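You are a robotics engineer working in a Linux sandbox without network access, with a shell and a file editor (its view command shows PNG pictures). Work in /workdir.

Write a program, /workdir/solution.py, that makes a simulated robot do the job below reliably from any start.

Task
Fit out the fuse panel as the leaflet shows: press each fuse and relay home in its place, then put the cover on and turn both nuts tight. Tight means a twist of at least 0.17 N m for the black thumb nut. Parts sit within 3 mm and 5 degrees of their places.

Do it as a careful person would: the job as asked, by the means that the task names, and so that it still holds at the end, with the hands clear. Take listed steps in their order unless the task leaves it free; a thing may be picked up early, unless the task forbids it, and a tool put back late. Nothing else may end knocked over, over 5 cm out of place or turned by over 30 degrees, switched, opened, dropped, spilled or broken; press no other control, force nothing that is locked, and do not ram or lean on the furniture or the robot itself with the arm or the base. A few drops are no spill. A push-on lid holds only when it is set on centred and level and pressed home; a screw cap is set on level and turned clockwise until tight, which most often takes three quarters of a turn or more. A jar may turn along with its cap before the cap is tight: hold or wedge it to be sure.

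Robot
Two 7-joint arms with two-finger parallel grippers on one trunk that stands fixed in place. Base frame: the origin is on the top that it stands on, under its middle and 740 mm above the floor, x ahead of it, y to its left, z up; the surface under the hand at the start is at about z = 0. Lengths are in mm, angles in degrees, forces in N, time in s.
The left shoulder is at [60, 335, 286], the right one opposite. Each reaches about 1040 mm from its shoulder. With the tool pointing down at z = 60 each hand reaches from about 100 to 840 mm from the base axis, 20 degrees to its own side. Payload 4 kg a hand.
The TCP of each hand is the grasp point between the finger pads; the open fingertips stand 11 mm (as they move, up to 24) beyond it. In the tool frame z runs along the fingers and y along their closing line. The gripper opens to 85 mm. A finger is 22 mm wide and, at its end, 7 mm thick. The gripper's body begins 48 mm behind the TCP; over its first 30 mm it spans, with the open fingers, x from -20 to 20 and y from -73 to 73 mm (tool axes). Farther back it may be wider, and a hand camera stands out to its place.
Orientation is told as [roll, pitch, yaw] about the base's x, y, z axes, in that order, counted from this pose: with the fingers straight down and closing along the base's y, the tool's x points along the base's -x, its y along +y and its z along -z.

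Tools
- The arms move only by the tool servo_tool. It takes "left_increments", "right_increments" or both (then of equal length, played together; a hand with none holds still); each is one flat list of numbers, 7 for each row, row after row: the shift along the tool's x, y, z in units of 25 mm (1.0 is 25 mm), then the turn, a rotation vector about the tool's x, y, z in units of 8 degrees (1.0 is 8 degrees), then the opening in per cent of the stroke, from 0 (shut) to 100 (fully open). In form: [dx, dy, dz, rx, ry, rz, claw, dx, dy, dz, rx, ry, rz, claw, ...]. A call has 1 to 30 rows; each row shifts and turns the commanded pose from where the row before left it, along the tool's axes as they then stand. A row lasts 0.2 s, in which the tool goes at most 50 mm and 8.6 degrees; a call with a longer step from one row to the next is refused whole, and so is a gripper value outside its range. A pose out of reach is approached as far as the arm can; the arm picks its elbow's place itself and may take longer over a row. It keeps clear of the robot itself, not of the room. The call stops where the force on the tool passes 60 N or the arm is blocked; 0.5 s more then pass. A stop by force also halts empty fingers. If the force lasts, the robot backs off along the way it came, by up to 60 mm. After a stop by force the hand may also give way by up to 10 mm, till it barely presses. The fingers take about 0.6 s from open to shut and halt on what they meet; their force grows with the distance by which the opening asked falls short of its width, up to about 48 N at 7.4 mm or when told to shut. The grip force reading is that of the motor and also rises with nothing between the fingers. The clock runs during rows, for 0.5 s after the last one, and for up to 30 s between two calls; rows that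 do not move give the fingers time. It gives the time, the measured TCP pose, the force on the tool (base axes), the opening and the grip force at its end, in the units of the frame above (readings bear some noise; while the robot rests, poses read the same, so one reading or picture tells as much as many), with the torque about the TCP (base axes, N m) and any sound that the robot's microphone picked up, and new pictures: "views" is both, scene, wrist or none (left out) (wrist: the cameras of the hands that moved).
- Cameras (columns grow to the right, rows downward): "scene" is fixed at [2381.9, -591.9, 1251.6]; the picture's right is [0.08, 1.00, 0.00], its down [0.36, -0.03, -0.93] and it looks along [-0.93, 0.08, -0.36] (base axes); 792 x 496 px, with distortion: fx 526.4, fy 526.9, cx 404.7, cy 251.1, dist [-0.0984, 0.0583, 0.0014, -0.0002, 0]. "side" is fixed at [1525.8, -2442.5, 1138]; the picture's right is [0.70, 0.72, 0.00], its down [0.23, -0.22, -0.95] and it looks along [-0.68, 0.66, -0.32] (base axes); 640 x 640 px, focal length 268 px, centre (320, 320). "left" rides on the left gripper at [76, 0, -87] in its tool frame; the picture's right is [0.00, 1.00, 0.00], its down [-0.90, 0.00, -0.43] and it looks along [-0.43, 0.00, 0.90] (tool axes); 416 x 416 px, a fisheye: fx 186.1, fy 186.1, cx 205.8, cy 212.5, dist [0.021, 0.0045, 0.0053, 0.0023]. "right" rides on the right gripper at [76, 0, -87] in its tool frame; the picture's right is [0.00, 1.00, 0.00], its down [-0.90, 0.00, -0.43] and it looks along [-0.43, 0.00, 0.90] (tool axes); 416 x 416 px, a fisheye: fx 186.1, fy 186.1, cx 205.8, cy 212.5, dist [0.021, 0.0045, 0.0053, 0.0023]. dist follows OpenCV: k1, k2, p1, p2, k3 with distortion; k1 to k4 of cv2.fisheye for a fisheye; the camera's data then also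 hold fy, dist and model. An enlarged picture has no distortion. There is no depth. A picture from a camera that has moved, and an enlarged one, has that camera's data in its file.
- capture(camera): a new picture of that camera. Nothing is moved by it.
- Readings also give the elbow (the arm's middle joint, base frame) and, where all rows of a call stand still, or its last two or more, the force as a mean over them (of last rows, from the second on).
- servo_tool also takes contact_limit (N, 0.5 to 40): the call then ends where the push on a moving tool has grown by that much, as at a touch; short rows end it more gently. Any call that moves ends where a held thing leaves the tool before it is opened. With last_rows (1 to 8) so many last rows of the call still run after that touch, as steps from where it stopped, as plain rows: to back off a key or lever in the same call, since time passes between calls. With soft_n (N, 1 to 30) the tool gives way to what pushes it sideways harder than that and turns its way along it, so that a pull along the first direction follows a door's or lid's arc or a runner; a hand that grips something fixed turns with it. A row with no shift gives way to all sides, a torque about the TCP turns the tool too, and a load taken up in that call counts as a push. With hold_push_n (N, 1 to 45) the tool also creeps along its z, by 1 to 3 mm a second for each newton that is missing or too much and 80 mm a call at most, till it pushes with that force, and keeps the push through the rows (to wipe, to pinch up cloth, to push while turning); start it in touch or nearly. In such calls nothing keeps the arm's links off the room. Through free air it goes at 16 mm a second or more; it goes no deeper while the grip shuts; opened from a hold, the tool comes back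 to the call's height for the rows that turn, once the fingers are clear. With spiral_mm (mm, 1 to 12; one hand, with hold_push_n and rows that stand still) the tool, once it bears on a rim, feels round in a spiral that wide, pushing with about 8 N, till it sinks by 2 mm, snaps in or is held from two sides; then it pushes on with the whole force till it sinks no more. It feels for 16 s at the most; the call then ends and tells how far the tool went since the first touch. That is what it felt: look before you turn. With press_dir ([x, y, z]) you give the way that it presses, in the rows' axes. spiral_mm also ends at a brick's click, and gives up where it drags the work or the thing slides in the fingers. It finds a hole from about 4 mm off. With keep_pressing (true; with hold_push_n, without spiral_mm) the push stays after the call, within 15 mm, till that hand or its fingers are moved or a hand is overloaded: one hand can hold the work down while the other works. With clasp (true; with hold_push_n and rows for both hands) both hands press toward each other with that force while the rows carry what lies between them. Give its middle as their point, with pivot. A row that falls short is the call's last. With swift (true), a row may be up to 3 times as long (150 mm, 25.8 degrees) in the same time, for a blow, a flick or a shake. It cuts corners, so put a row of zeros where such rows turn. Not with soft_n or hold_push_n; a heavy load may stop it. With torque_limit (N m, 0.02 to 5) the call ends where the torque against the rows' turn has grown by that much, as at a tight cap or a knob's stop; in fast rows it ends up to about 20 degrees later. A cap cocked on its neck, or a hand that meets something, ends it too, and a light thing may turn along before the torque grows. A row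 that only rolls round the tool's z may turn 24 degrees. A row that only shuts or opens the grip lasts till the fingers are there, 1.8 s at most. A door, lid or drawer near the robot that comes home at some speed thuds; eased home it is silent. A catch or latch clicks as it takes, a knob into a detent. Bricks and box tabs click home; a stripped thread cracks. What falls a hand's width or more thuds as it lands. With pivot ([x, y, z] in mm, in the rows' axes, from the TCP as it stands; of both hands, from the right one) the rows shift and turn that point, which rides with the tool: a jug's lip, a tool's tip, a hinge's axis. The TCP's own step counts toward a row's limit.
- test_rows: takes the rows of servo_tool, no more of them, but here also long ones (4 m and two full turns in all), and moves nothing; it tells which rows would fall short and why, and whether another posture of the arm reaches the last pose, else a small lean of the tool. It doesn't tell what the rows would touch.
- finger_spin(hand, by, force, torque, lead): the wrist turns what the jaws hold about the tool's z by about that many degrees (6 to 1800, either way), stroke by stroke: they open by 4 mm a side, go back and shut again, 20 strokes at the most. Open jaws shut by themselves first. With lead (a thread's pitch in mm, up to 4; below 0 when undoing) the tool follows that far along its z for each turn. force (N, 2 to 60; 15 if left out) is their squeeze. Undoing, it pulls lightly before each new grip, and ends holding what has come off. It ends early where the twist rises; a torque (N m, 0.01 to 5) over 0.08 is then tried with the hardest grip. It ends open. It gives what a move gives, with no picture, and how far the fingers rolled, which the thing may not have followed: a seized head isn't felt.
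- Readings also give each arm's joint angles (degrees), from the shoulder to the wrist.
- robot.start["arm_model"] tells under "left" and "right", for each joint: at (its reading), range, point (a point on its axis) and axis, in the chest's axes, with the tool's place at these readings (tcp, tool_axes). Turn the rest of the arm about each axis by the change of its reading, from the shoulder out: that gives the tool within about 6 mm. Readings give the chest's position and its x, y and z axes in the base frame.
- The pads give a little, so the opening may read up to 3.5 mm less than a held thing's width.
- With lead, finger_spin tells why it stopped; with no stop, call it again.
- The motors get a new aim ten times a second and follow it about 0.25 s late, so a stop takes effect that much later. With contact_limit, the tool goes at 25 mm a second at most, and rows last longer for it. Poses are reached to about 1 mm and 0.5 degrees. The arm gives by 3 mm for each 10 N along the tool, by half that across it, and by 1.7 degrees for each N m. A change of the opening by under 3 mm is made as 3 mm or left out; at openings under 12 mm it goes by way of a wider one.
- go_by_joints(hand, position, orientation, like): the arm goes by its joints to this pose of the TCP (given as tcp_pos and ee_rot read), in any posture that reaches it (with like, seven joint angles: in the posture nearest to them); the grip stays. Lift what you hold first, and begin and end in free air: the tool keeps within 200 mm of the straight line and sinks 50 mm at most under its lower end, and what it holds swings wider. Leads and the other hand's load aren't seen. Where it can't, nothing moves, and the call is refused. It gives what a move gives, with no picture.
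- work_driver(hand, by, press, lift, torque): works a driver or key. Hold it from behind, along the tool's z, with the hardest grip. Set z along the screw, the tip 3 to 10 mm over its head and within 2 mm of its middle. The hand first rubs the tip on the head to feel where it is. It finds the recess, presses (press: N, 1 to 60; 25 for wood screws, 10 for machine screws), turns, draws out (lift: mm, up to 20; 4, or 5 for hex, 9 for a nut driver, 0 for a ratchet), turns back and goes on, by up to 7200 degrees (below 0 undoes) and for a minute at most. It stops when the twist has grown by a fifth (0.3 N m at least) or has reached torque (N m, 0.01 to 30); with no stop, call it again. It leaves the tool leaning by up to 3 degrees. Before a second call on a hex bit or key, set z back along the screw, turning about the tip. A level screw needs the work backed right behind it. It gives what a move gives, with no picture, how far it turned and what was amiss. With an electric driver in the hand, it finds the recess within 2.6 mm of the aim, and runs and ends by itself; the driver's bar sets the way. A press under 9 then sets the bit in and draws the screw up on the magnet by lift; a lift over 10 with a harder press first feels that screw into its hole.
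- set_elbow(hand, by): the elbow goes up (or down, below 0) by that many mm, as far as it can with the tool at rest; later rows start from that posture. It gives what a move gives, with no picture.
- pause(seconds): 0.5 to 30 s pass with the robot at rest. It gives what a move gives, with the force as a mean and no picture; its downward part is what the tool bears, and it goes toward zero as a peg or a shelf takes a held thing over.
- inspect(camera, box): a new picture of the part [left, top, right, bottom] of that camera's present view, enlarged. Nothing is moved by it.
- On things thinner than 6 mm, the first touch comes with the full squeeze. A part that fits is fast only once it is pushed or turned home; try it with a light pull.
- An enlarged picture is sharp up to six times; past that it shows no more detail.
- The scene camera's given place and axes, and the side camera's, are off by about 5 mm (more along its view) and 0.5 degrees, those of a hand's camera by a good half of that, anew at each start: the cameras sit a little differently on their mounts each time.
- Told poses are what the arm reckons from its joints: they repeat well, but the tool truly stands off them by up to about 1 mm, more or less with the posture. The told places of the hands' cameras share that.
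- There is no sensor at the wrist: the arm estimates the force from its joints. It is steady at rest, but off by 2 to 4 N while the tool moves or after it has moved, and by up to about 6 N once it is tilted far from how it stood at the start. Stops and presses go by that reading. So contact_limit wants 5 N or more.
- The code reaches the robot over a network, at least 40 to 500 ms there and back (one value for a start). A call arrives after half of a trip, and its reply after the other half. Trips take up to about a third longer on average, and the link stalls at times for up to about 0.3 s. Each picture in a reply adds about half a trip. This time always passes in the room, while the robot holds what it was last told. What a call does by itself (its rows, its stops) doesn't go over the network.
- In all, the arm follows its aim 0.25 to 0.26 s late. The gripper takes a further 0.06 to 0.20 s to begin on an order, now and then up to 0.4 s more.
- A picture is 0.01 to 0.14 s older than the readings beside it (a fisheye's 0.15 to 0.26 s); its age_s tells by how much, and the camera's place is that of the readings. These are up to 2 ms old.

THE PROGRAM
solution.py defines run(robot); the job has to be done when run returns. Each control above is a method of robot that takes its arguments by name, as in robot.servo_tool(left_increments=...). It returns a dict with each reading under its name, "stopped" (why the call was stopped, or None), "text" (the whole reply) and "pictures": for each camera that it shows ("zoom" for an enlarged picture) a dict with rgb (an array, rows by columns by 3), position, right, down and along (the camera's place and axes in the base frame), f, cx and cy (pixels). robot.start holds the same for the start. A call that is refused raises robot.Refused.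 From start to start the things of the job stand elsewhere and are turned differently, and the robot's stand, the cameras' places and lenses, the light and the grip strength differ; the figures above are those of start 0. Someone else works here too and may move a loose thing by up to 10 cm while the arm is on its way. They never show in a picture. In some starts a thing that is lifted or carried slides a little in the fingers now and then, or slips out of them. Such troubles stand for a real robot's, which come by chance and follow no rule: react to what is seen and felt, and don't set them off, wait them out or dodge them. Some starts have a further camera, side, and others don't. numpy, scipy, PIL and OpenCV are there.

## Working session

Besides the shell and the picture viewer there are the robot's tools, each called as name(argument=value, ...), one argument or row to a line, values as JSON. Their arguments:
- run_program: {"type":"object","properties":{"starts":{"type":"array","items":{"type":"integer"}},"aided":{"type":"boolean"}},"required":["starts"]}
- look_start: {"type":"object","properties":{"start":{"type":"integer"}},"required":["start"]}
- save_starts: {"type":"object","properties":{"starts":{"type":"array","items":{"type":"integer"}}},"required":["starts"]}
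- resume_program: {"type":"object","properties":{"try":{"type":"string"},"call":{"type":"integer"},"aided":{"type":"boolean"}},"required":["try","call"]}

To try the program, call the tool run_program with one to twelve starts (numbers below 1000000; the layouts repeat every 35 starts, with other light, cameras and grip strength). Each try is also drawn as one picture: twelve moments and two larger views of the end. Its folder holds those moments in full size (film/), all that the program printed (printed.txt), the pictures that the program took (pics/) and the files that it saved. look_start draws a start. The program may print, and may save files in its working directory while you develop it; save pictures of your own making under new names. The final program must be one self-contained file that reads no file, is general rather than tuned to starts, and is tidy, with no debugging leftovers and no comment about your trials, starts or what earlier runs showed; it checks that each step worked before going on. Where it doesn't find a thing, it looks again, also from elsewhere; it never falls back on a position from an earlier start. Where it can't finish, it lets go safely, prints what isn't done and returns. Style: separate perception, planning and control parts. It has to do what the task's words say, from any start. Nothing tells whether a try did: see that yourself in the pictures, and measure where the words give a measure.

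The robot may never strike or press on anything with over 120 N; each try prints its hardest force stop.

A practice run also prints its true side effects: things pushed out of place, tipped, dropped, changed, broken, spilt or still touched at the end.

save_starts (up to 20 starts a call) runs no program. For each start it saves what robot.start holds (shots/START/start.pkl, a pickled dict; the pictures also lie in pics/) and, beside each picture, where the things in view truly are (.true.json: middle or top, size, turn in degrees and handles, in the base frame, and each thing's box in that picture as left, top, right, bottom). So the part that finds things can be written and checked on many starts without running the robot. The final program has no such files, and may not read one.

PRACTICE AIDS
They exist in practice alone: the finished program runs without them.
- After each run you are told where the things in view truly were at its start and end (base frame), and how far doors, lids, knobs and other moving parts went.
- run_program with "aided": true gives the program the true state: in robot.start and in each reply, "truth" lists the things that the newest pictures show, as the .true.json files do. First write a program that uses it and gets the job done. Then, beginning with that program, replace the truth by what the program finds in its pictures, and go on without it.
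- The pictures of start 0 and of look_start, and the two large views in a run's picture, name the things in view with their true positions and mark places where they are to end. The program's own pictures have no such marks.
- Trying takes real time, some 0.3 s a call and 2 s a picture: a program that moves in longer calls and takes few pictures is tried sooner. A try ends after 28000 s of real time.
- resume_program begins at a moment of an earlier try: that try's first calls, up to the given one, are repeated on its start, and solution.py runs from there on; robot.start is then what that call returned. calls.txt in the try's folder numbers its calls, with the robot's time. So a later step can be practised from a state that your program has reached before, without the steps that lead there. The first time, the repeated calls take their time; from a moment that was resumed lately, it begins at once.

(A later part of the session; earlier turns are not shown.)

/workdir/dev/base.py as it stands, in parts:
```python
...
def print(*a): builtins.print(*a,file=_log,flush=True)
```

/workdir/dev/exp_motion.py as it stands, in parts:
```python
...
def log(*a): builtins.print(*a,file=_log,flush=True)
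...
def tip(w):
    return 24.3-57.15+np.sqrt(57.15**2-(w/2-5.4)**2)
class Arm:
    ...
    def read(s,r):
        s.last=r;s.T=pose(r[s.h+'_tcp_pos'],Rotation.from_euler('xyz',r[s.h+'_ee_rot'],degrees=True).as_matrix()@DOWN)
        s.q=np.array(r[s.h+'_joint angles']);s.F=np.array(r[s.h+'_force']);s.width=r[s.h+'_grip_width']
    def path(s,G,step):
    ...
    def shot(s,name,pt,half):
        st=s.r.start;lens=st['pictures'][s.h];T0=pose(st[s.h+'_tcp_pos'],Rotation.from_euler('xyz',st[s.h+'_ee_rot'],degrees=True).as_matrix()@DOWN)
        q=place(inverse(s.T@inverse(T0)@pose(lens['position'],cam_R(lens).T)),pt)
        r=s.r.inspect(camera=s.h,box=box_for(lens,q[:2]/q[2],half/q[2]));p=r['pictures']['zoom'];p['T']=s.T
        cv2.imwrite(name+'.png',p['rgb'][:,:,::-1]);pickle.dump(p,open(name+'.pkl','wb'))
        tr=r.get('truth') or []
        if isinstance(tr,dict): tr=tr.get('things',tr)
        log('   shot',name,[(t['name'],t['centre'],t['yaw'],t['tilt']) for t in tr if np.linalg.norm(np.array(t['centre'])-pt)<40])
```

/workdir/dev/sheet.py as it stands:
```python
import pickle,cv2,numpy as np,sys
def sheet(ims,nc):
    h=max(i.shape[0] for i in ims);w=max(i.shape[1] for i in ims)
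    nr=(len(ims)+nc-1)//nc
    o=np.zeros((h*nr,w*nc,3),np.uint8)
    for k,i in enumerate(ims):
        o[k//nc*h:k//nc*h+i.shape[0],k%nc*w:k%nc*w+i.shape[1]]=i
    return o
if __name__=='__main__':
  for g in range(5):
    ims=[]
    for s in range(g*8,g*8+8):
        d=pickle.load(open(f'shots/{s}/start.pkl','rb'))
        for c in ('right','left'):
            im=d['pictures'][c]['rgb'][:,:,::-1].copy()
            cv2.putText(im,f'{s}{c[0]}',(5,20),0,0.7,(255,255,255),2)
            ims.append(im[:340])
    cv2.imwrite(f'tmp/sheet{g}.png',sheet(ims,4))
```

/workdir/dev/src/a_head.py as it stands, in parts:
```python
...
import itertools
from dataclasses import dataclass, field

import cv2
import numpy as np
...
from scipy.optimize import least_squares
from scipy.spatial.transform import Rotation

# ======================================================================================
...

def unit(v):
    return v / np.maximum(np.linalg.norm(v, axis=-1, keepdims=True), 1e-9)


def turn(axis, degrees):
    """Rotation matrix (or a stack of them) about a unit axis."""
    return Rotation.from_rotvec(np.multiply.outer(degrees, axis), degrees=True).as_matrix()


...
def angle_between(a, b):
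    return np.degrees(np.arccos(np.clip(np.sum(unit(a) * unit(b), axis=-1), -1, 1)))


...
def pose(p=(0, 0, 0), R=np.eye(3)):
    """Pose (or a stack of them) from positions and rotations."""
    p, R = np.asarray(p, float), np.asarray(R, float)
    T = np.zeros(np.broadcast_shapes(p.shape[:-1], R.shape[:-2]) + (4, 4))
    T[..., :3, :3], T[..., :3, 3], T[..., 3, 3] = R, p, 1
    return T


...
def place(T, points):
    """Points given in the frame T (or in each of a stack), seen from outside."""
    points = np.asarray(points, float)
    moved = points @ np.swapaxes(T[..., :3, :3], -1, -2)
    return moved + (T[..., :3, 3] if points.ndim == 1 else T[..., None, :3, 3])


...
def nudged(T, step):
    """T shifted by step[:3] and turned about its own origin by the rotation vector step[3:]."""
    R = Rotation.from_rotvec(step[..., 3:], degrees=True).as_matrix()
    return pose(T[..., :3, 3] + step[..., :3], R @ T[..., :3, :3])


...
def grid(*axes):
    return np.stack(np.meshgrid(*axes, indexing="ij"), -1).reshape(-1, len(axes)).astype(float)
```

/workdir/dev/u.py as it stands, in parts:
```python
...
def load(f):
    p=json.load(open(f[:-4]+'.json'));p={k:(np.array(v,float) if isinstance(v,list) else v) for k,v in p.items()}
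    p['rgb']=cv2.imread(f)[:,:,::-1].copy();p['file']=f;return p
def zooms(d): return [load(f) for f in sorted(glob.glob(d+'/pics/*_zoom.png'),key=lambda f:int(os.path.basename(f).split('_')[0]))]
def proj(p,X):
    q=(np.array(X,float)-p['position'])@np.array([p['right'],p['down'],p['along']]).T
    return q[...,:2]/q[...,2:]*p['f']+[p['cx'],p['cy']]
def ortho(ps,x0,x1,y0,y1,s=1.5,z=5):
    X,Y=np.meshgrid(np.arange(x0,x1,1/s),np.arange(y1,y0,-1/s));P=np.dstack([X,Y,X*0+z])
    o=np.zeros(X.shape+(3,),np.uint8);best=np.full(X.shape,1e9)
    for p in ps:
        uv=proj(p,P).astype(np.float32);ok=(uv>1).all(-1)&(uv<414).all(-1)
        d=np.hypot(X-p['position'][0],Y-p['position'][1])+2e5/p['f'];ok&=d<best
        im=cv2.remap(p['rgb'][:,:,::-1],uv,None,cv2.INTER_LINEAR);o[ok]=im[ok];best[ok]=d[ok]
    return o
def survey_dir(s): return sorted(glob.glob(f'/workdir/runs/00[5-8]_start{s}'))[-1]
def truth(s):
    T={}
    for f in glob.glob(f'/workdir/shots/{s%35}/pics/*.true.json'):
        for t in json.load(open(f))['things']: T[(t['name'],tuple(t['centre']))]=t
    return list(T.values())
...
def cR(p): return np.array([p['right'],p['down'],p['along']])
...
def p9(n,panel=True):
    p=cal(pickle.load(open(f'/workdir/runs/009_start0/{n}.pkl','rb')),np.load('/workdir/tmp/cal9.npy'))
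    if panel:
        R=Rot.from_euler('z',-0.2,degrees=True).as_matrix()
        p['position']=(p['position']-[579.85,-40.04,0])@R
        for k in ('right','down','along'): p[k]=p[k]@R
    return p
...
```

View /workdir/tmp/a.png

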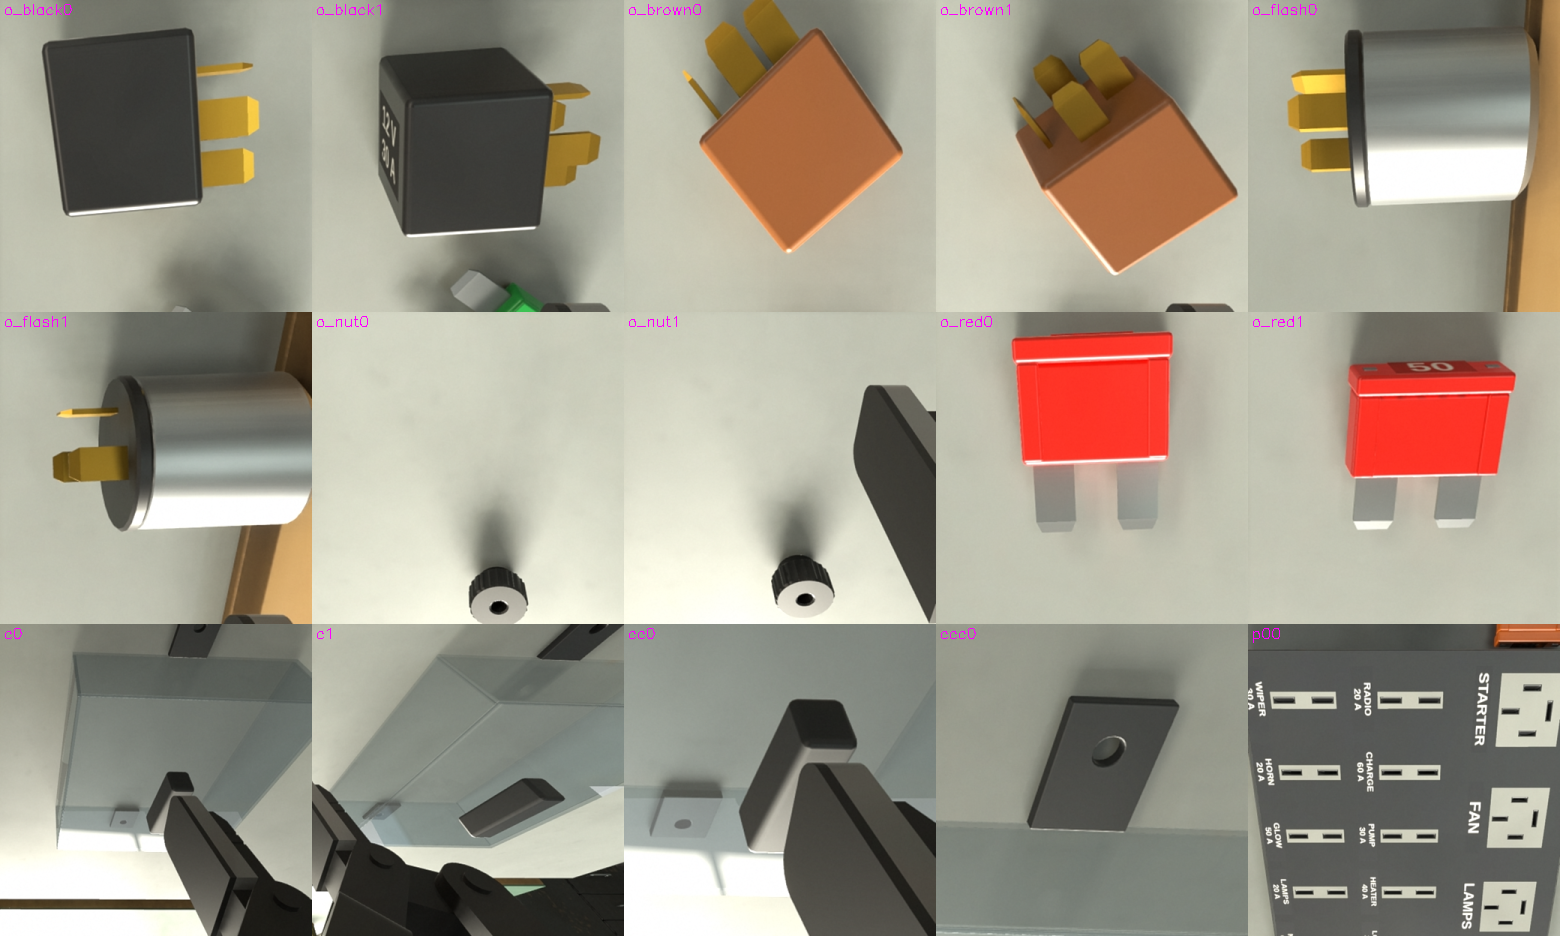

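View /workdir/tmp/b.png

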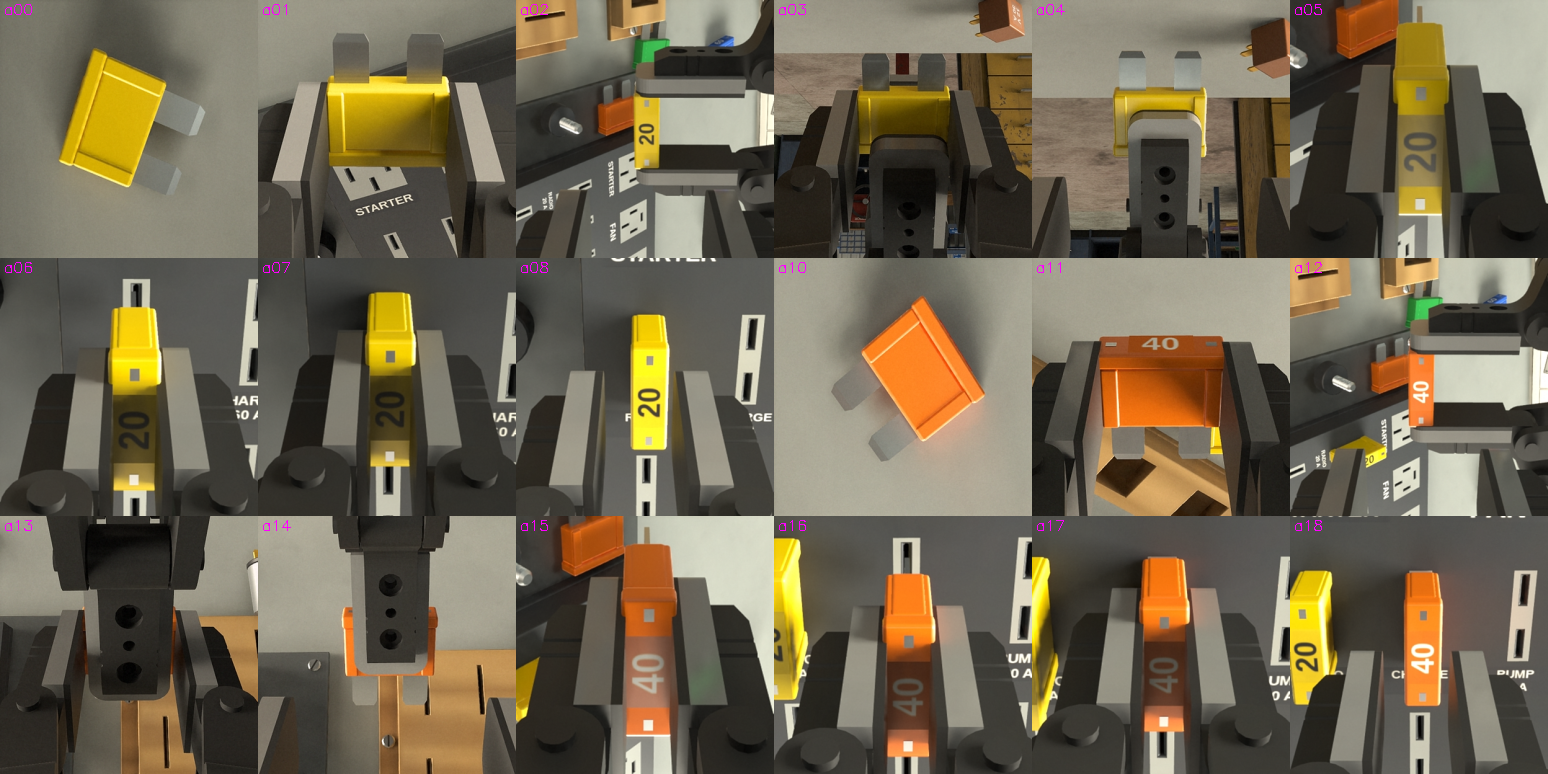

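```bash
cd /workdir && cat > tmp/o.py <<'E'
import sys;sys.path.insert(0,'dev')
from u import *
ims=[]
for s in map(int,sys.argv[1:]):
    ps=zooms(survey_dir(s));ps=[p for p in ps if p['along'][2]<-.7]
    o=ortho(ps,0,1100,-420,330,.72);cv2.putText(o,str(s),(5,25),0,.8,(255,0,255),2);ims.append(o)
cv2.imwrite('tmp/a.png',sheet(ims,2))
E
python tmp/o.py 0 7 18 28
```

```text
(no output)
```

View /workdir/tmp/a.png

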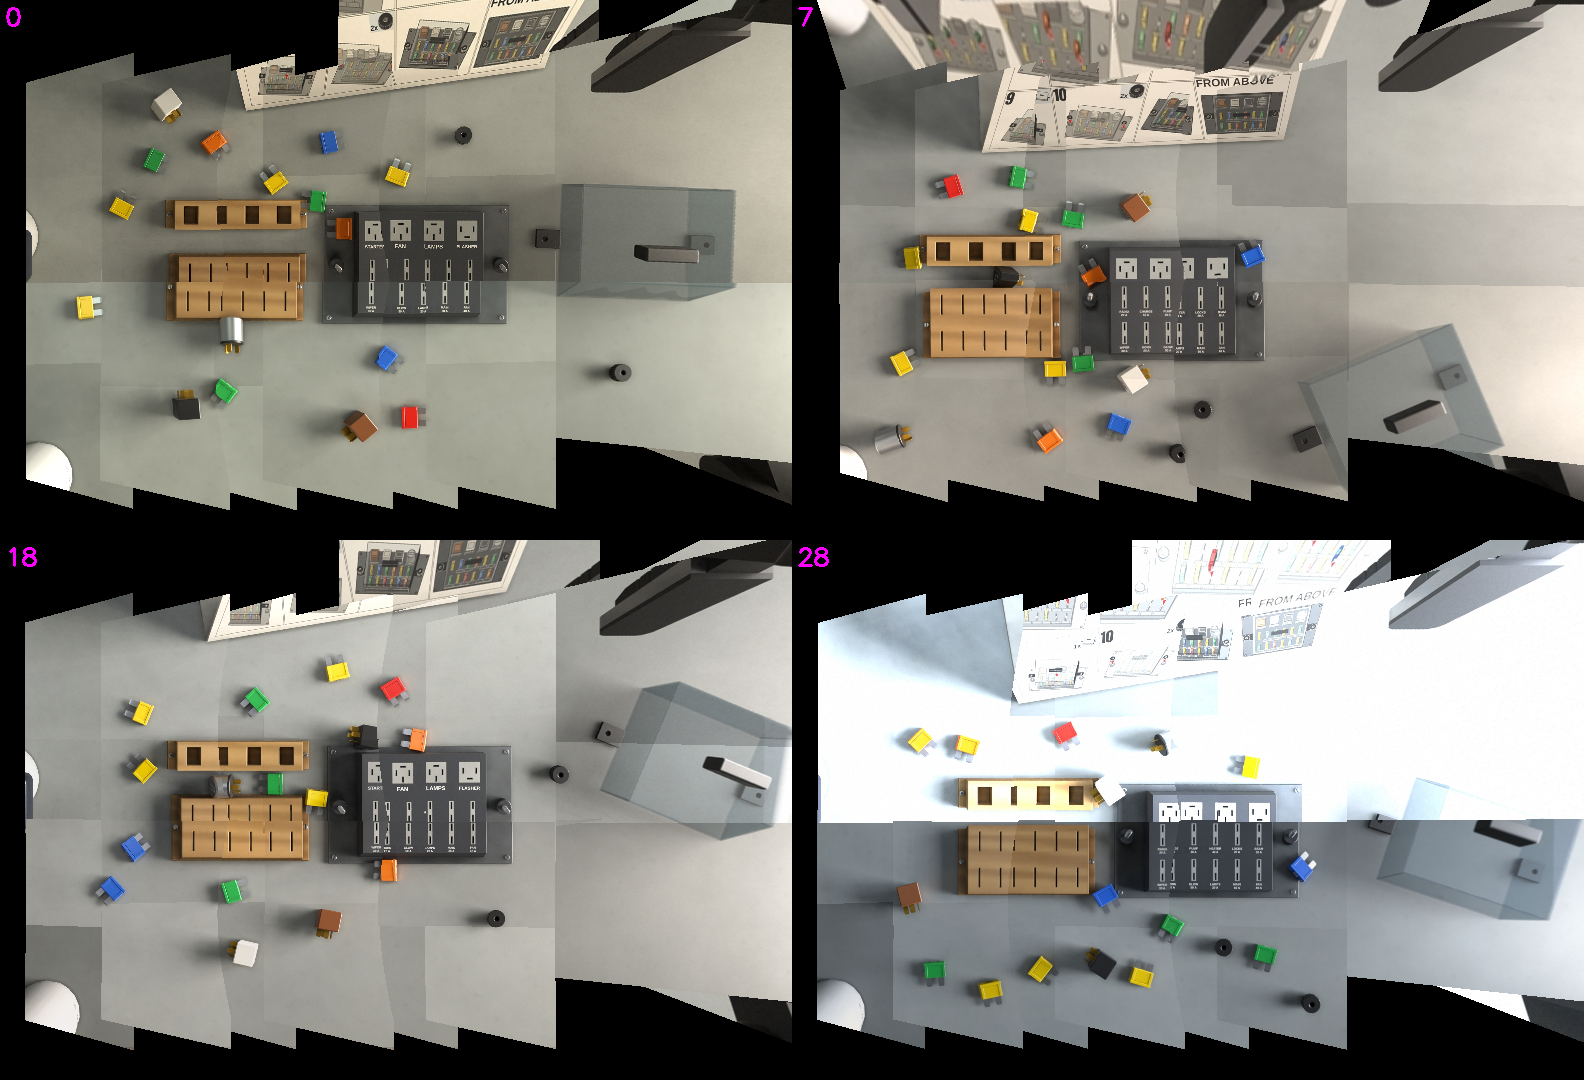

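```bash
cd /workdir && cat > tmp/col.py <<'E'
import sys;sys.path.insert(0,'dev')
from u import *
import collections
D=collections.defaultdict(list);G=[]
for s in range(35):
    if s in (1,7,10): continue
    ps=zooms(survey_dir(s));T=truth(s)
    for cam,pp in (('l',ps[:12]),('r',ps[15:27])):
        grey=np.median(np.concatenate([p['rgb'][::8,::8].reshape(-1,3) for p in pp]),0)
        nz=np.median([np.median(np.abs(cv2.Laplacian(p['rgb'][...,1].astype(np.float32),-1))) for p in pp])
        G.append([s,*grey,nz])
        for p in pp:
            im=p['rgb'].astype(np.float32)/grey.astype(np.float32);hsv=cv2.cvtColor(cv2.blur(im,(3,3)),cv2.COLOR_RGB2HSV)
            for t in T:
                if 'fuse' in t['name'] and 'blade' in t['name'] or 'relay' in t['name']:
                    c=np.array(t['centre'],float);c[2]+=4 if 'fuse' in t['name'] else 14
                    u,v=proj(p,c).astype(int)
                    if 30<u<386 and 30<v<386:
                        w=hsv[v-8:v+9,u-8:u+9].reshape(-1,3)
                        if not t['name'].startswith(('white','black','flash','silver')): w=w[w[:,1]>=np.median(w[:,1])]
                        w[:,0]=(w[:,0]+60)%360-60
                        D[t['name']].append([s+(cam=='r')*.5,*np.median(w,0)])
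G=np.array(G);print(np.sort(G[:,2]).astype(int),np.sort(G[:,4]));print(np.percentile(G[:,1]/G[:,3],[0,10,50,90,100]))
for k,v in D.items():
    v=np.array(v);b=v[v[:,0]==28];v=v[v[:,0]!=28];print(k,len(v),*[np.percentile(v[:,i],[1,10,50,90,99]) for i in (1,2,3)],b[:1,1:])
E
python tmp/col.py; cat runs/010_start0/log.txt | grep -v TEXT | head -12 | cut -c1-170
```

```text
[106 114 116 118 119 119 120 120 120 120 120 121 122 122 123 123 126 126 128 128 129 129 129 131 132 132 132 134 135 135 135 135 137 138 138 140 140 141 141
 143 145 146 147 147 147 150 151 152 153 154 155 156 157 159 160 161 162 165 165 166 168 174 174 253] [2.  2.  2.  2.  2.  2.  2.  2.  2.  2.  2.  2.  2.  2.  2.  2.  2.  2.  2.  2.  2.  2.  2.  2.  2.  2.  2.  3.  3.  3.  3.  3.  3.  3.  3.  3.  3.  3.  3.
 3.  3.  3.  3.  3.  3.  3.  3.  3.  4.  4.  4.  4.  4.  4.  4.  4.  4.  4.5 5.  5.  5.  5.  5.  5. ]
[0.88 0.94 1.03 1.14 1.26]
yellow blade fuse 166 [ 46.61  48.7   50.3   52.9  109.33] [0.19 0.75 0.93 0.99 1.  ] [0.8  1.31 1.6  1.75 1.89] [[59.76  0.87  1.01]]
green blade fuse 127 [134.16 134.97 136.13 137.16 142.12] [0.21 0.61 0.72 0.75 0.79] [0.51 0.92 1.08 1.21 1.35] []
orange blade fuse 82 [16.65 22.21 25.32 27.8  30.69] [0.53 0.75 0.88 0.92 0.95] [1.07 1.41 1.62 1.77 1.89] [[56.29  0.74  1.01]]
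white relay 34 [-44.37 -29.83   5.49 237.21 285.6 ] [0.01 0.01 0.03 0.04 0.19] [1.16 1.47 1.66 1.79 1.92] [[-4.97  0.    1.01]]
blue blade fuse 83 [219.29 220.1  220.8  222.5  223.59] [0.47 0.66 0.78 0.8  0.82] [0.64 1.17 1.46 1.65 1.74] []
black relay 36 [102.57 222.01 239.02 254.57 262.38] [0.03 0.04 0.06 0.11 0.15] [0.25 0.29 0.35 0.46 0.55] []
brown relay 37 [17.19 18.25 20.77 22.1  22.64] [0.45 0.49 0.6  0.63 0.66] [0.85 0.9  1.01 1.1  1.19] []
red blade fuse 41 [-1.97  0.99  1.92  2.88  3.19] [0.61 0.74 0.83 0.88 0.9 ] [1.02 1.27 1.45 1.58 1.62] [[2.6  0.64 1.01]]
flasher relay 1 [230.87 230.87 230.87 230.87 230.87] [0.06 0.06 0.06 0.06 0.06] [0.94 0.94 0.94 0.94 0.94] []
right t 1.4 to [ 450. -250.  200.] err [-0.8 -0.3  0.  -0.  -0.1 -0.1] F [1.2 0.1 0.1] w 85.3 q [-30.  32. -62. 104.  31.  64. 137.] dq [-0. -0.  0.  0. -0. -0. -0.]
right t 2.2 to [ 450. -250.  200.] err [ 0.4 -0.4  0.  -0.  -0.1 -0.1] F [1.2 0.4 0.1] w 85.3
right t 3.0 to [ 450. -250.  200.] err [ 0.4  0.7  0.1 -0.  -0.1 -0.1] F [1.1 0.4 0.4] w 85.3
right t 3.8 to [ 450. -250.  200.] err [ 0.5 -0.4  0.1  0.1  0.4  0.4] F [0.8 0.6 0.7] w 85.3
right t 4.6 to [ 450. -250.  200.] err [-1.1 -0.3  0.1 -0.  -0.1 -0.1] F [0.4 0.6 0.9] w 85.3
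right t 5.4 to [ 450.3 -250.   200. ] err [ 0.4  0.7  0.  -0.  -0.1 -0.1] F [0.2 0.6 0.8] w 85.3
right t 6.2 to [ 450.6 -250.   200. ] err [-0.1 -0.4  0.1 -0.  -0.1 -0.1] F [0.1 0.5 0.7] w 85.3
right t 7.0 to [ 450.3 -250.   200. ] err [ 0.2  0.6 -0.1 -0.  -0.1 -0.1] F [0.2 0.3 0.6] w 85.3
right t 7.9 to [ 450. -250.  200.] err [ 0.5 -0.4  0.   0.1  0.4  0.4] F [0.1 0.5 1.2] w 85.3
right t 8.7 to [ 450.6 -250.   200. ] err [-0.4 -0.4 -0.1 -0.  -0.1 -0.1] F [0.5 0.6 0.9] w 85.3
right t 9.5 to [ 450. -250.  200.] err [ 0.7  0.6 -0.4 -0.  -0.1 -0.1] F [0.5 0.2 0.7] w 85.3
left t 12.5 to [628.  90. 120.] err [0.1 1.  1.1 0.  0.  0.1] F [ 0.7 -0.6 -1.1] w 45.2 q [ 11.  54. -28.  61.  24.  70. 143.] dq [-0. -0. -0. -0.  0.  0. -0.]
```

save_starts(
  starts=[100,101,102,103,104,105,106,107,108,109,110,111,112,113,114,115,116,117,118,119],
)

```text
shots/100: start.pkl, pics/000_scene.true.json, pics/000_right.true.json, pics/000_left.true.json, pics/000_side.true.json
shots/101: start.pkl, pics/000_scene.true.json, pics/000_right.true.json, pics/000_left.true.json, pics/000_side.true.json
shots/102: start.pkl, pics/000_scene.true.json, pics/000_right.true.json, pics/000_left.true.json, pics/000_side.true.json
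shots/103: start.pkl, pics/000_scene.true.json, pics/000_right.true.json, pics/000_left.true.json, pics/000_side.true.json
shots/104: start.pkl, pics/000_scene.true.json, pics/000_right.true.json, pics/000_left.true.json, pics/000_side.true.json
shots/105: start.pkl, pics/000_scene.true.json, pics/000_right.true.json, pics/000_left.true.json, pics/000_side.true.json
shots/106: start.pkl, pics/000_scene.true.json, pics/000_right.true.json, pics/000_left.true.json, pics/000_side.true.json
shots/107: start.pkl, pics/000_scene.true.json, pics/000_right.true.json, pics/000_left.true.json
shots/108: start.pkl, pics/000_scene.true.json, pics/000_right.true.json, pics/000_left.true.json, pics/000_side.true.json
shots/109: start.pkl, pics/000_scene.true.json, pics/000_right.true.json, pics/000_left.true.json, pics/000_side.true.json
shots/110: start.pkl, pics/000_scene.true.json, pics/000_right.true.json, pics/000_left.true.json
shots/111: start.pkl, pics/000_scene.true.json, pics/000_right.true.json, pics/000_left.true.json, pics/000_side.true.json
shots/112: start.pkl, pics/000_scene.true.json, pics/000_right.true.json, pics/000_left.true.json, pics/000_side.true.json
shots/113: start.pkl, pics/000_scene.true.json, pics/000_right.true.json, pics/000_left.true.json
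shots/114: start.pkl, pics/000_scene.true.json, pics/000_right.true.json, pics/000_left.true.json, pics/000_side.true.json
shots/115: start.pkl, pics/000_scene.true.json, pics/000_right.true.json, pics/000_left.true.json
shots/116: start.pkl, pics/000_scene.true.json, pics/000_right.true.json, pics/000_left.true.json, pics/000_side.true.json
shots/117: start.pkl, pics/000_scene.true.json, pics/000_right.true.json, pics/000_left.true.json
shots/118: start.pkl, pics/000_scene.true.json, pics/000_right.true.json, pics/000_left.true.json, pics/000_side.true.json
shots/119: start.pkl, pics/000_scene.true.json, pics/000_right.true.json, pics/000_left.true.json, pics/000_side.true.json
```

```bash
cd /workdir && cat > tmp/ex.py <<'E'
import sys;sys.path.insert(0,'dev')
from u import *
R=[]
for d in glob.glob('shots/*'):
    st=pickle.load(open(d+'/start.pkl','rb'))
    for c in ('left','right'):
        im=st['pictures'][c]['rgb'];R.append((np.median(im[60:200,100:316,1]),d[6:]+c[0],im))
R.sort(key=lambda r:r[0]);print([(int(r[0]),r[1]) for r in R[:8]+R[-8:]],len(R))
ims=[]
for r in R[:4]+R[-4:]:
    im=r[2][:,:,::-1].copy();cv2.putText(im,r[1],(5,20),0,.7,(255,0,255),2);ims.append(im)
cv2.imwrite('tmp/a.png',sheet(ims,4))
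E
python tmp/ex.py
```

```text
[(100, '22l'), (109, '5r'), (109, '35r'), (113, '114l'), (114, '24l'), (119, '30l'), (120, '8l'), (121, '101r'), (185, '21r'), (185, '100r'), (185, '34r'), (188, '11r'), (188, '109r'), (195, '10l'), (211, '12r'), (253, '28l')] 120
```

View /workdir/tmp/a.png

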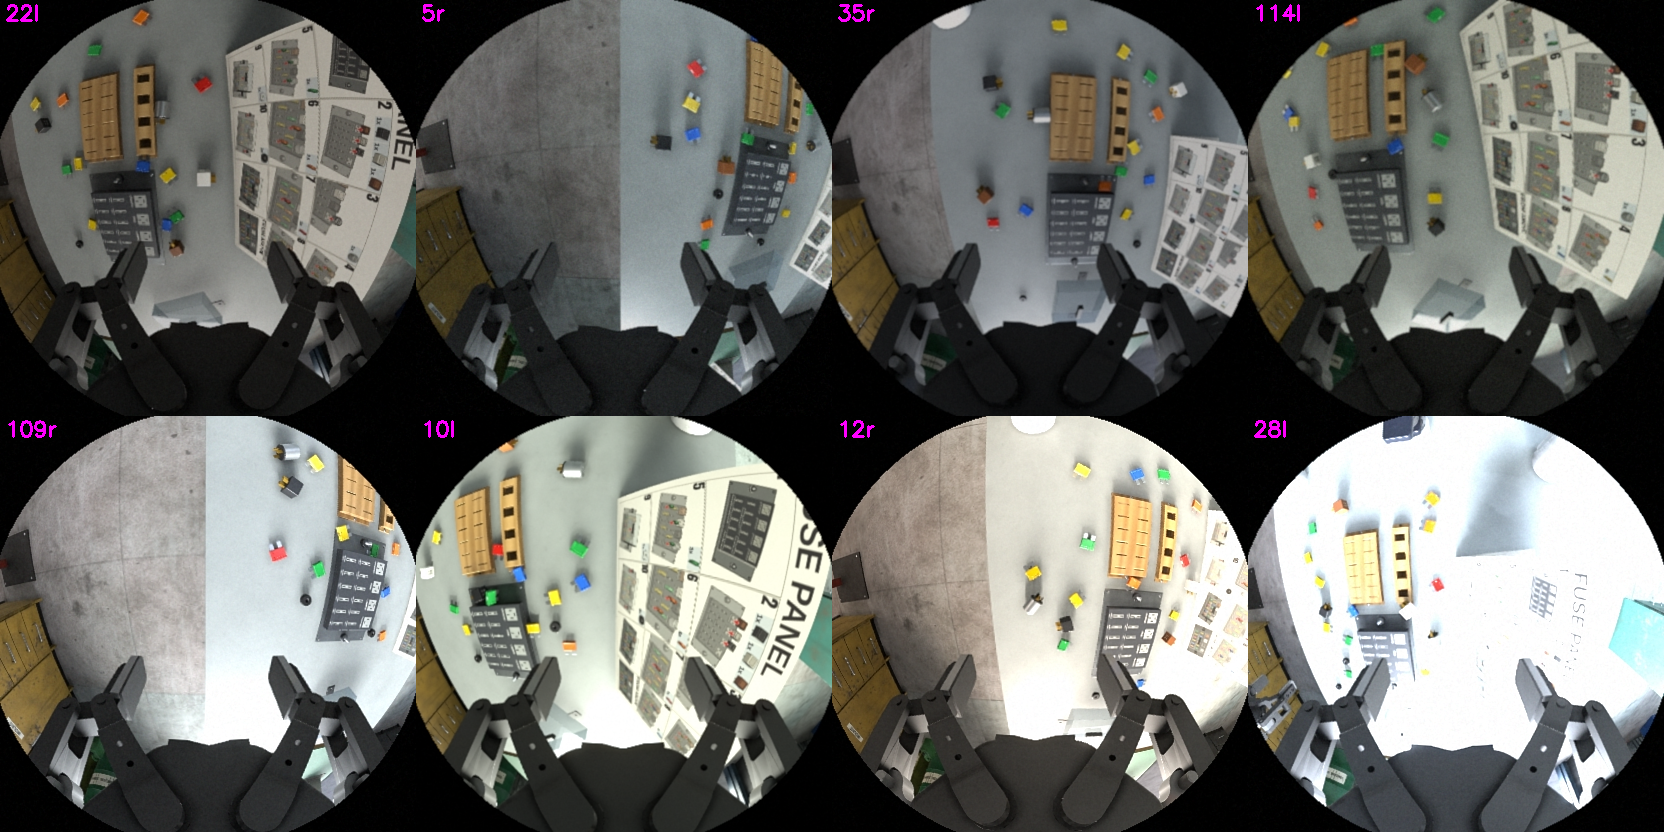

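```bash
cd /workdir && python - <<'E'
s=open('dev/src/a_head.py').read()
s=s.replace("from dataclasses import dataclass, field\n","from dataclasses import dataclass, field\nfrom functools import cached_property\n").replace("from scipy.spatial.transform import Rotation\n","from scipy.spatial import ConvexHull\nfrom scipy.spatial.transform import Rotation\n")
s=s.replace("def turn(axis","def dot(a, b):\n    return np.einsum(\"...i,...i\", a, b)\n\n\ndef turn(axis").replace("np.sum(unit(a) * unit(b), axis=-1)","dot(unit(a), unit(b))")
s=s.replace("return v / np.maximum(np.linalg.norm(v, axis=-1, keepdims=True), 1e-9)","return v / np.maximum(length(v), 1e-9)[..., None]").replace("def unit(v):","def length(v):\n    return np.sqrt(dot(v, v))\n\n\ndef unit(v):")
open('dev/src/a_head.py','w').write(s)
E
cat > dev/src/b_models.py <<'E'
# ======================================================================================
# Models: what the things of the job look like and where they belong
# ======================================================================================


def extent(e):
    return (-e, e) if np.isscalar(e) else e


def cuboid(x, y, z):
    """Corners of a box; each extent is a half width or a pair of limits."""
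    return grid(extent(x), extent(y), extent(z))


def drum(radius, z, sides=36):
    ring = radius * turn(Z, np.arange(sides) * 360 / sides) @ X
    return np.vstack([ring + level * Z for level in extent(z)])


def blade(at, yaw, width, reach):
    """Corners of a flat contact with a tapered tip."""
    corners = np.vstack([cuboid(width / 2, 0.4, (0, reach - 1.8)), cuboid(width / 2 - 1.2, 0.2, [reach])])
    return place(pose(at, turn(Z, yaw)), corners)


def sheet(z):
    return z - 0.02, z + 0.02


@dataclass
class Piece:
    """The convex hull of some corners, grown by a rounding. No colour means the thing's own."""
    corners: np.ndarray
    colour: str = None
    rounding: float = 0.0
    creases: bool = False

    @cached_property
    def hull(self):
        return ConvexHull(self.corners)

    @cached_property
    def edges(self):
        """Points along the edges, with the edge's direction and the normals on either side."""
        normals, rows = self.hull.equations[:, :3], []
        for i, neighbours in enumerate(self.hull.neighbors):
            for j in neighbours:
                if i < j and normals[i] @ normals[j] < 0.9999:
                    a, b = self.corners[np.intersect1d(*self.hull.simplices[[i, j]])]
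                    n = round(length(b - a) / 0.7)
                    rows += [(a + (b - a) * (k + 0.5) / n, unit(b - a), *normals[[i, j]]) for k in range(n)]
        return np.swapaxes(rows, 0, 1)

    @cached_property
    def skin(self):
        """Points spread over the faces, with their normals."""
        random = np.random.default_rng(0)
        triangles = self.corners[self.hull.simplices]
        area = length(np.cross(triangles[:, 1] - triangles[:, 0], triangles[:, 2] - triangles[:, 0]))
        chosen = random.choice(len(area), int(4 * np.sqrt(area.sum())), p=area / area.sum())
        points = np.einsum("nk,nki->ni", random.dirichlet([1, 1, 1], len(chosen)), triangles[chosen])
        return points, self.hull.equations[chosen, :3]

    def outline(self, eye):
        """Points and directions of the edges that show from the eye."""
        points, tangents, left, right = self.edges
        sees_left, sees_right = dot(left, eye - points) > 0, dot(right, eye - points) > 0
        rim = sees_left != sees_right
        crease = sees_left & sees_right & (dot(left, right) < 0.6) & self.creases
        outward = unit(np.cross(tangents, eye - points))
        outward *= np.sign(dot(outward, left + right))[:, None]
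        points = points + self.rounding * np.where(rim[:, None], outward, unit(left + right))
        return np.c_[points, tangents][rim | crease]

    def hides(self, points, eye):
        planes = np.unique(self.hull.equations.round(5), axis=0)
        outside = points @ planes[:, :3].T + planes[:, 3] - self.rounding
        slope = unit(eye - points) @ planes[:, :3].T + 1e-9
        crossing = -outside / slope
        return np.where(slope < 0, crossing, 0.1).max(1) < np.where(slope > 0, crossing, np.inf).min(1)


class Shape:
    """Pieces, with a sample of the edges and faces that show from each of many directions."""

    def __init__(self, pieces, samples=80, flat=False):
        self.pieces, self.samples, self.flat = pieces, samples, flat
        heights = np.linspace(-1, 1, 1 if flat else 500)
        round_about = turn(Z, 137.508 * np.arange(len(heights))) @ X
        self.directions = round_about * np.sqrt(1 - heights**2)[:, None] + np.outer(heights, Z)
        self.colours = list(dict.fromkeys(piece.colour for piece in pieces))

    @cached_property
    def aspects(self):
        return [np.array(table, np.float32) for table in zip(*map(self.aspect, 170 * self.directions))]

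    def aspect(self, eye):
        edges, faces = [], []
        for piece in self.pieces:
            points, normals = piece.skin
            points = points[(dot(normals, eye - points) > 0) & (piece.colour != "any")]
            colour = np.full(len(points), self.colours.index(piece.colour))
            for found, rows in ((edges, piece.outline(eye)), (faces, np.c_[points, colour])):
                for other in self.pieces:
                    if other is not piece and not self.flat:
                        rows = rows[~other.hides(rows[:, :3], eye)]
                found += list(rows)
        return [np.array(rows)[np.linspace(0, len(rows) - 1, n).astype(int)]
                for rows, n in ((edges, self.samples), (faces, self.samples // 2))]

    def seen_from(self, eye, poses):
        """For each pose: edge rows (point, direction) and face rows (point, colour number)."""
        toward = np.einsum("ni,nij->nj", eye - poses[:, :3, 3], poses[:, :3, :3])
        nearest = np.argmax(toward @ self.directions.T, axis=1)
        return [table[nearest] for table in self.aspects]


# A part's frame lies in the middle of what the fingers hold, with z pointing into its seat.
FUSE_PINS = [((-8.3, 0), 0), ((8.3, 0), 0)]
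RELAY_PINS = [((0, -8.4), 90), ((-8.4, 0), 90), ((8.4, 0), 90), ((0, 8.4), 0)]
FLASHER_PINS = [((0, -8.4), 0), ((-8.4, 2), 90), ((8.4, 2), 90)]

FUSE = Shape([Piece(cuboid(14.1, 3.95, (-10.3, -7.8)), rounding=0.5, creases=True),
              Piece(cuboid(13.5, 3.4, (-7.8, 10.3)), rounding=0.5, creases=True),
              *(Piece(blade((*at, 10.8), yaw, 8, 12.7), "any") for at, yaw in FUSE_PINS)])
RELAY = Shape([Piece(cuboid(13, 13, 12), rounding=1, creases=True),
               *(Piece(blade((*at, 13), yaw, 6.3, 11.5), "brass") for at, yaw in RELAY_PINS)], 120)
FLASHER = Shape([Piece(drum(14, (-15.75, 13)), rounding=1, creases=True),
                 Piece(drum(15, (14.25, 16.25)), "any", 0.5),
                 *(Piece(blade((*at, 16.75), yaw, 6.3, 11.5), "brass") for at, yaw in FLASHER_PINS)], 120)
NUT = Shape([Piece(drum(12, 6), creases=True), Piece(drum(3, sheet(-6.1)), "any")])
COVER = Shape([Piece(cuboid(29.4, 5.4, sheet(-7.4)), "any"), Piece(cuboid(28, 4, sheet(0)), "black"),
               Piece(cuboid(91, 78, sheet(8)), "any"),
               *(Piece(cuboid(17.5, 13, sheet(56)) + x * X) for x in (-108.5, 108.5)),
               *(Piece(drum(3.6, sheet(56)) + x * X, "any") for x in (-114, 114))], 300, flat=True)


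E
cat > dev/src/c_see.py <<'E'
# ======================================================================================
# Perception: pictures, and poses fitted to their edges and colours
# ======================================================================================

# Ranges of hue, saturation and brightness, after the table's grey has been scaled to (1, 1, 1).
COLOURS = {
    "red": ((-15, 9), (0.55, 1), (0.4, 9)),
    "orange": ((16, 32), (0.72, 1), (0.6, 9)),
    "brown": ((12, 24), (0.42, 0.72), (0.35, 1.5)),
    "brass": ((37, 56), (0.45, 1), (0.25, 9)),
    "yellow": ((45, 64), (0.6, 1), (0.6, 9)),
    "green": ((115, 160), (0.45, 1), (0.3, 9)),
    "blue": ((205, 235), (0.5, 1), (0.4, 9)),
    "white": ((-60, 300), (0, 0.2), (1.15, 9)),
    "black": ((-60, 300), (0, 0.35), (0, 0.6)),
    "silver": ((-60, 300), (0, 0.35), (0.4, 9)),
}
EDGE_BINS = 12
FREE = 1e3


class View:
    """One undistorted picture and the pose of the camera that took it."""

    def __init__(self, picture, T, grey):
        self.image = picture["rgb"].astype(np.float32) / np.float32(grey)
        self.T, self.f = T, picture["f"]
        self.centre = np.array([picture["cx"], picture["cy"]])
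        self.size = np.array(self.image.shape[1::-1])
        self.colour_maps = {}

    def project(self, points):
        q = (points - self.T[:3, 3]) @ self.T[:3, :3]
        return q[..., :2] / np.maximum(q[..., 2:], 1) * self.f + self.centre

    def pixels(self, points):
        """Rows and columns of the points, and whether they are in the picture."""
        at = np.rint(self.project(points)).astype(int)
        within = np.clip(at, 0, self.size - 1)
        return within[..., 1], within[..., 0], (at == within).all(-1)

    def rays(self, at):
        xy = (at - self.centre) / self.f
        return xy @ self.T[:3, :2].T + self.T[:3, 2]

    def colour(self, name):
        """How well each pixel matches a named colour, from 0 to 1."""
        if name not in self.colour_maps:
            hsv = cv2.cvtColor(cv2.blur(self.image, (3, 3)), cv2.COLOR_RGB2HSV)
            hsv[..., 0] = (hsv[..., 0] + 60) % 360 - 60
            low, high = np.float32(COLOURS[name]).T
            excess = np.maximum(low - hsv, hsv - high) / np.float32([5, 0.12, 0.25])
            self.colour_maps[name] = np.clip(1 - excess, 0, 1).prod(-1)
        return self.colour_maps[name]

    @cached_property
    def edges(self):
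        """Pixels and normal directions of the sharp edges; soft shadows are left out."""
        def gradient(blur):
            level = np.log(cv2.GaussianBlur(self.image, (0, 0), blur) + 0.3)
            return cv2.Sobel(level, -1, 1, 0, scale=500) + 1j * cv2.Sobel(level, -1, 0, 1, scale=500)

        fine = gradient(1.0)
        fine = np.take_along_axis(fine, np.abs(fine).argmax(-1)[..., None], -1)[..., 0]
        floor = np.clip(3 * np.percentile(np.abs(fine), 30), 18, 45)
        found = cv2.Canny(fine.real.astype(np.int16), fine.imag.astype(np.int16), floor, 2 * floor, L2gradient=True)
        rows, columns = np.nonzero((found > 0) & (np.abs(fine) > 1.3 * np.abs(gradient(3.0)).max(-1)))
        return np.c_[columns, rows], np.angle(fine[rows, columns], deg=True)

    @cached_property
    def nearest_edges(self):
        """For each direction and pixel, the nearest edge pixel that runs about that way."""
        at, normals = self.edges
        nearest = np.full((EDGE_BINS, *self.image.shape[:2], 2), -999, np.int16)
        for i in range(EDGE_BINS):
            chosen = at[np.abs((normals - i * 180 / EDGE_BINS + 90) % 180 - 90) < 19]
            if len(chosen):
                blank = np.ones(self.image.shape[:2], np.uint8)
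                blank[chosen[:, 1], chosen[:, 0]] = 0
                _, labels = cv2.distanceTransformWithLabels(blank, cv2.DIST_L2, 5, labelType=cv2.DIST_LABEL_PIXEL)
                nearest[i] = chosen[labels - 1]
        return nearest

    def match(self, shape, poses):
        """Pair the shape's edge points with edges of the picture.

        Returns the points, the normals of the planes in which the camera sees the edges, the
        offsets from the points to the rays of their partners, and which points are in the picture.
        """
        rows = shape.seen_from(self.T[:3, 3], poses)[0]
        points = place(poses, rows[..., :3])
        sight = points - self.T[:3, 3]
        normals = unit(np.cross(sight, rows[..., 3:] @ np.swapaxes(poses[:, :3, :3], 1, 2)))
        direction = np.arctan2(normals @ self.T[:3, 1], normals @ self.T[:3, 0])
        v, u, inside = self.pixels(points)
        rays = unit(self.rays(self.nearest_edges[np.rint(direction / np.pi * EDGE_BINS).astype(int) % EDGE_BINS, v, u]))
        return points, normals, rays * length(sight)[..., None] - sight, inside


def facing(views, poses):
    """Each view with the numbers of the poses that lie in it."""
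    for view in views:
        chosen = np.flatnonzero(view.pixels(poses[:, :3, 3])[2])
        if len(chosen):
            yield view, chosen


def align(shape, start, views, slack, reaches, axes=np.eye(3)):
    """Draw poses onto the pictures' edges, from up to each reach in turn.

    slack tells how far they are likely to be off: along the three axes, then about them.
    """
    frame = np.kron(np.eye(2), axes)
    stiffness = frame @ np.diag(1 / np.square(slack)) @ frame.T
    poses, moved = start, np.zeros((len(start), 6))
    for reach in reaches:
        H, g = np.tile(stiffness + 0.02 * np.eye(6), (len(start), 1, 1)), -moved @ stiffness
        for view, chosen in facing(views, poses):
            points, normals, offsets, inside = view.match(shape, poses[chosen])
            J = np.concatenate([normals, np.radians(np.cross(points - poses[chosen, None, :3, 3], normals))], -1)
            weights = inside * 60 / shape.samples / reach / (1 + dot(offsets, offsets) / reach**2) ** 2
            weighted = np.swapaxes(J * weights[..., None], 1, 2)
            H[chosen] += weighted @ J
            g[chosen] += dot(weighted, dot(offsets, normals)[:, None])
        step = np.linalg.solve(H, g[..., None])[..., 0]
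        poses, moved = nudged(poses, step), moved + step
    return poses


def edge_score(shape, poses, views, tolerance):
    """The share of the shape's edges that the pictures show, for each pose."""
    hits, seen = np.zeros((2, len(poses)))
    for view, chosen in facing(views, poses):
        _, _, offsets, inside = view.match(shape, poses[chosen])
        hits[chosen] += np.sum(inside * np.exp(-dot(offsets, offsets) / tolerance**2), 1)
        seen[chosen] += inside.sum(1)
    return hits / np.maximum(seen, shape.samples)


def colour_score(shape, colour, poses, views):
    """How well the shape's faces have their colours in the pictures, for each pose."""
    names = [name or colour for name in shape.colours]
    hits, seen = np.zeros((2, len(names), len(poses)))
    for view, chosen in facing(views, poses):
        rows = shape.seen_from(view.T[:3, 3], poses[chosen])[1]
        v, u, inside = view.pixels(place(poses[chosen], rows[..., :3]))
        for i, name in enumerate(names):
            if name != "any":
                mine = inside & (rows[..., 3] == i)
                hits[i, chosen] += np.sum(mine * view.colour(name)[v, u], 1)
                seen[i, chosen] += mine.sum(1)
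    shares = (hits / np.maximum(seen, 2))[[name != "any" for name in names]]
    return shares.prod(0) ** (1 / len(shares))


E
cat > dev/build.sh <<'E'
#!/bin/sh
# usage: build.sh out [extra files]
cd /workdir; out=$1; shift; cat dev/src/*.py "$@" > $out
E
chmod +x dev/build.sh; dev/build.sh dev/lib.py
cat >> dev/u.py <<'E'
def draw(view,items,s=1.0,txt=None):
    import lib
    im=np.clip(view.image*135,0,255).astype(np.uint8)[:,:,::-1];im=cv2.resize(im,None,fx=s,fy=s,interpolation=cv2.INTER_CUBIC if s>=1 else cv2.INTER_AREA)
    for shape,T in items:
        P,n,off,ins=view.match(shape,T[None]);uv=(view.project(P[0])+.5)*s-.5
        for q,o in zip(uv,lib.length(off[0])):
            if np.abs(q).max()<3000: cv2.circle(im,tuple((q*16).astype(int)),int(16*max(.8,min(s,1.3))),(255,255,0) if o<.6 else (255,0,255),-1,cv2.LINE_AA,4)
    if txt: cv2.putText(im,txt,(3,13),0,.42,(0,0,0),3);cv2.putText(im,txt,(3,13),0,.42,(255,255,255),1)
    return im
def edgeim(view):
    im=np.clip(view.image*100,0,255).astype(np.uint8)[:,:,::-1].copy();at,_=view.edges;im[at[:,1],at[:,0]]=(255,255,0);return im
def V(p,grey=(150,150,140)):
    import lib
    return lib.View(p,lib.pose(p['position'],Rot.from_matrix(cR(p).T).as_matrix()),grey)
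E
cat > tmp/t1.py <<'E'
import sys;sys.path.insert(0,'dev')
from u import *
from lib import *
from u import sheet
import time
for sh in (FUSE,RELAY,FLASHER,NUT,COVER):
    t=time.time();print([a.shape for a in sh.aspects],time.time()-t)
ims=[];eds=[]
for n,sh,col,c,z in (('black',RELAY,'black',(258,-229),14),('brown',RELAY,'brown',(495,-261),14),('flash',FLASHER,'silver',(320,-128),15),('red',FUSE,'red',(580,-250),4.4)):
    vs=[V(p9(f'o_{n}{i}',False)) for i in (0,1)];t=time.time()
    g=grid([-6,0,6],[-6,0,6],np.arange(0,360,15),[0] if sh is FUSE else np.arange(0,360,90 if sh is RELAY else 30))
    P=pose(np.c_[g[:,:2]+c,g[:,0]*0+z],turn(Z,g[:,2])@turn(X,90)@turn(Z,g[:,3]))
    s=edge_score(sh,P,vs,4)*colour_score(sh,col,P,vs);P=P[np.argsort(-s)[:200]]
    P=align(sh,P,vs,[FREE,FREE,3,10,10,FREE],[4,3,2,1.5,1,1,.7,.5])
    e=edge_score(sh,P,vs,.6);cs=colour_score(sh,col,P,vs);i=np.argmax(e*cs);T=P[i]
    other=angle_between(P[:,:3,1],T[:3,1])+angle_between(P[:,:3,2],T[:3,2])>25
    print(n,T[:3,3],T[2,:3],e[i],cs[i],(e*cs)[other].max(),time.time()-t)
    ims+=[draw(v,[(sh,T)],.95) for v in vs];eds.append(cv2.resize(edgeim(vs[0]),None,fx=.95,fy=.95))
cv2.imwrite('tmp/a.png',sheet(ims+eds,4))
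E
python tmp/t1.py
```

```text
[(500, 80, 6), (500, 40, 4)] 1.185896396636963
[(500, 120, 6), (500, 60, 4)] 1.9331092834472656
[(500, 120, 6), (500, 60, 4)] 2.6719305515289307
[(500, 80, 6), (500, 40, 4)] 0.4964618682861328
[(1, 300, 6), (1, 150, 4)] 0.05484485626220703
black [ 258.41 -234.83   13.91] [-1.   -0.03  0.05] 0.7511417997045923 0.9084649357171115 0.6741341988425303 0.37831974029541016
brown [ 499.59 -257.83   13.86] [-1.   -0.   -0.01] 0.9025825892759972 0.9239931657125189 0.6441089768036458 0.36761021614074707
flash [ 328.65 -134.06   15.49] [-0.9   0.43 -0.01] 0.6434987536366508 0.9241613925431341 0.5391592780250694 0.5181195735931396
red [ 573.49 -249.68    3.79] [ 0.01  1.   -0.02] 0.8543263291293963 0.9815138816833496 0.46672028504500934 0.25466251373291016
```

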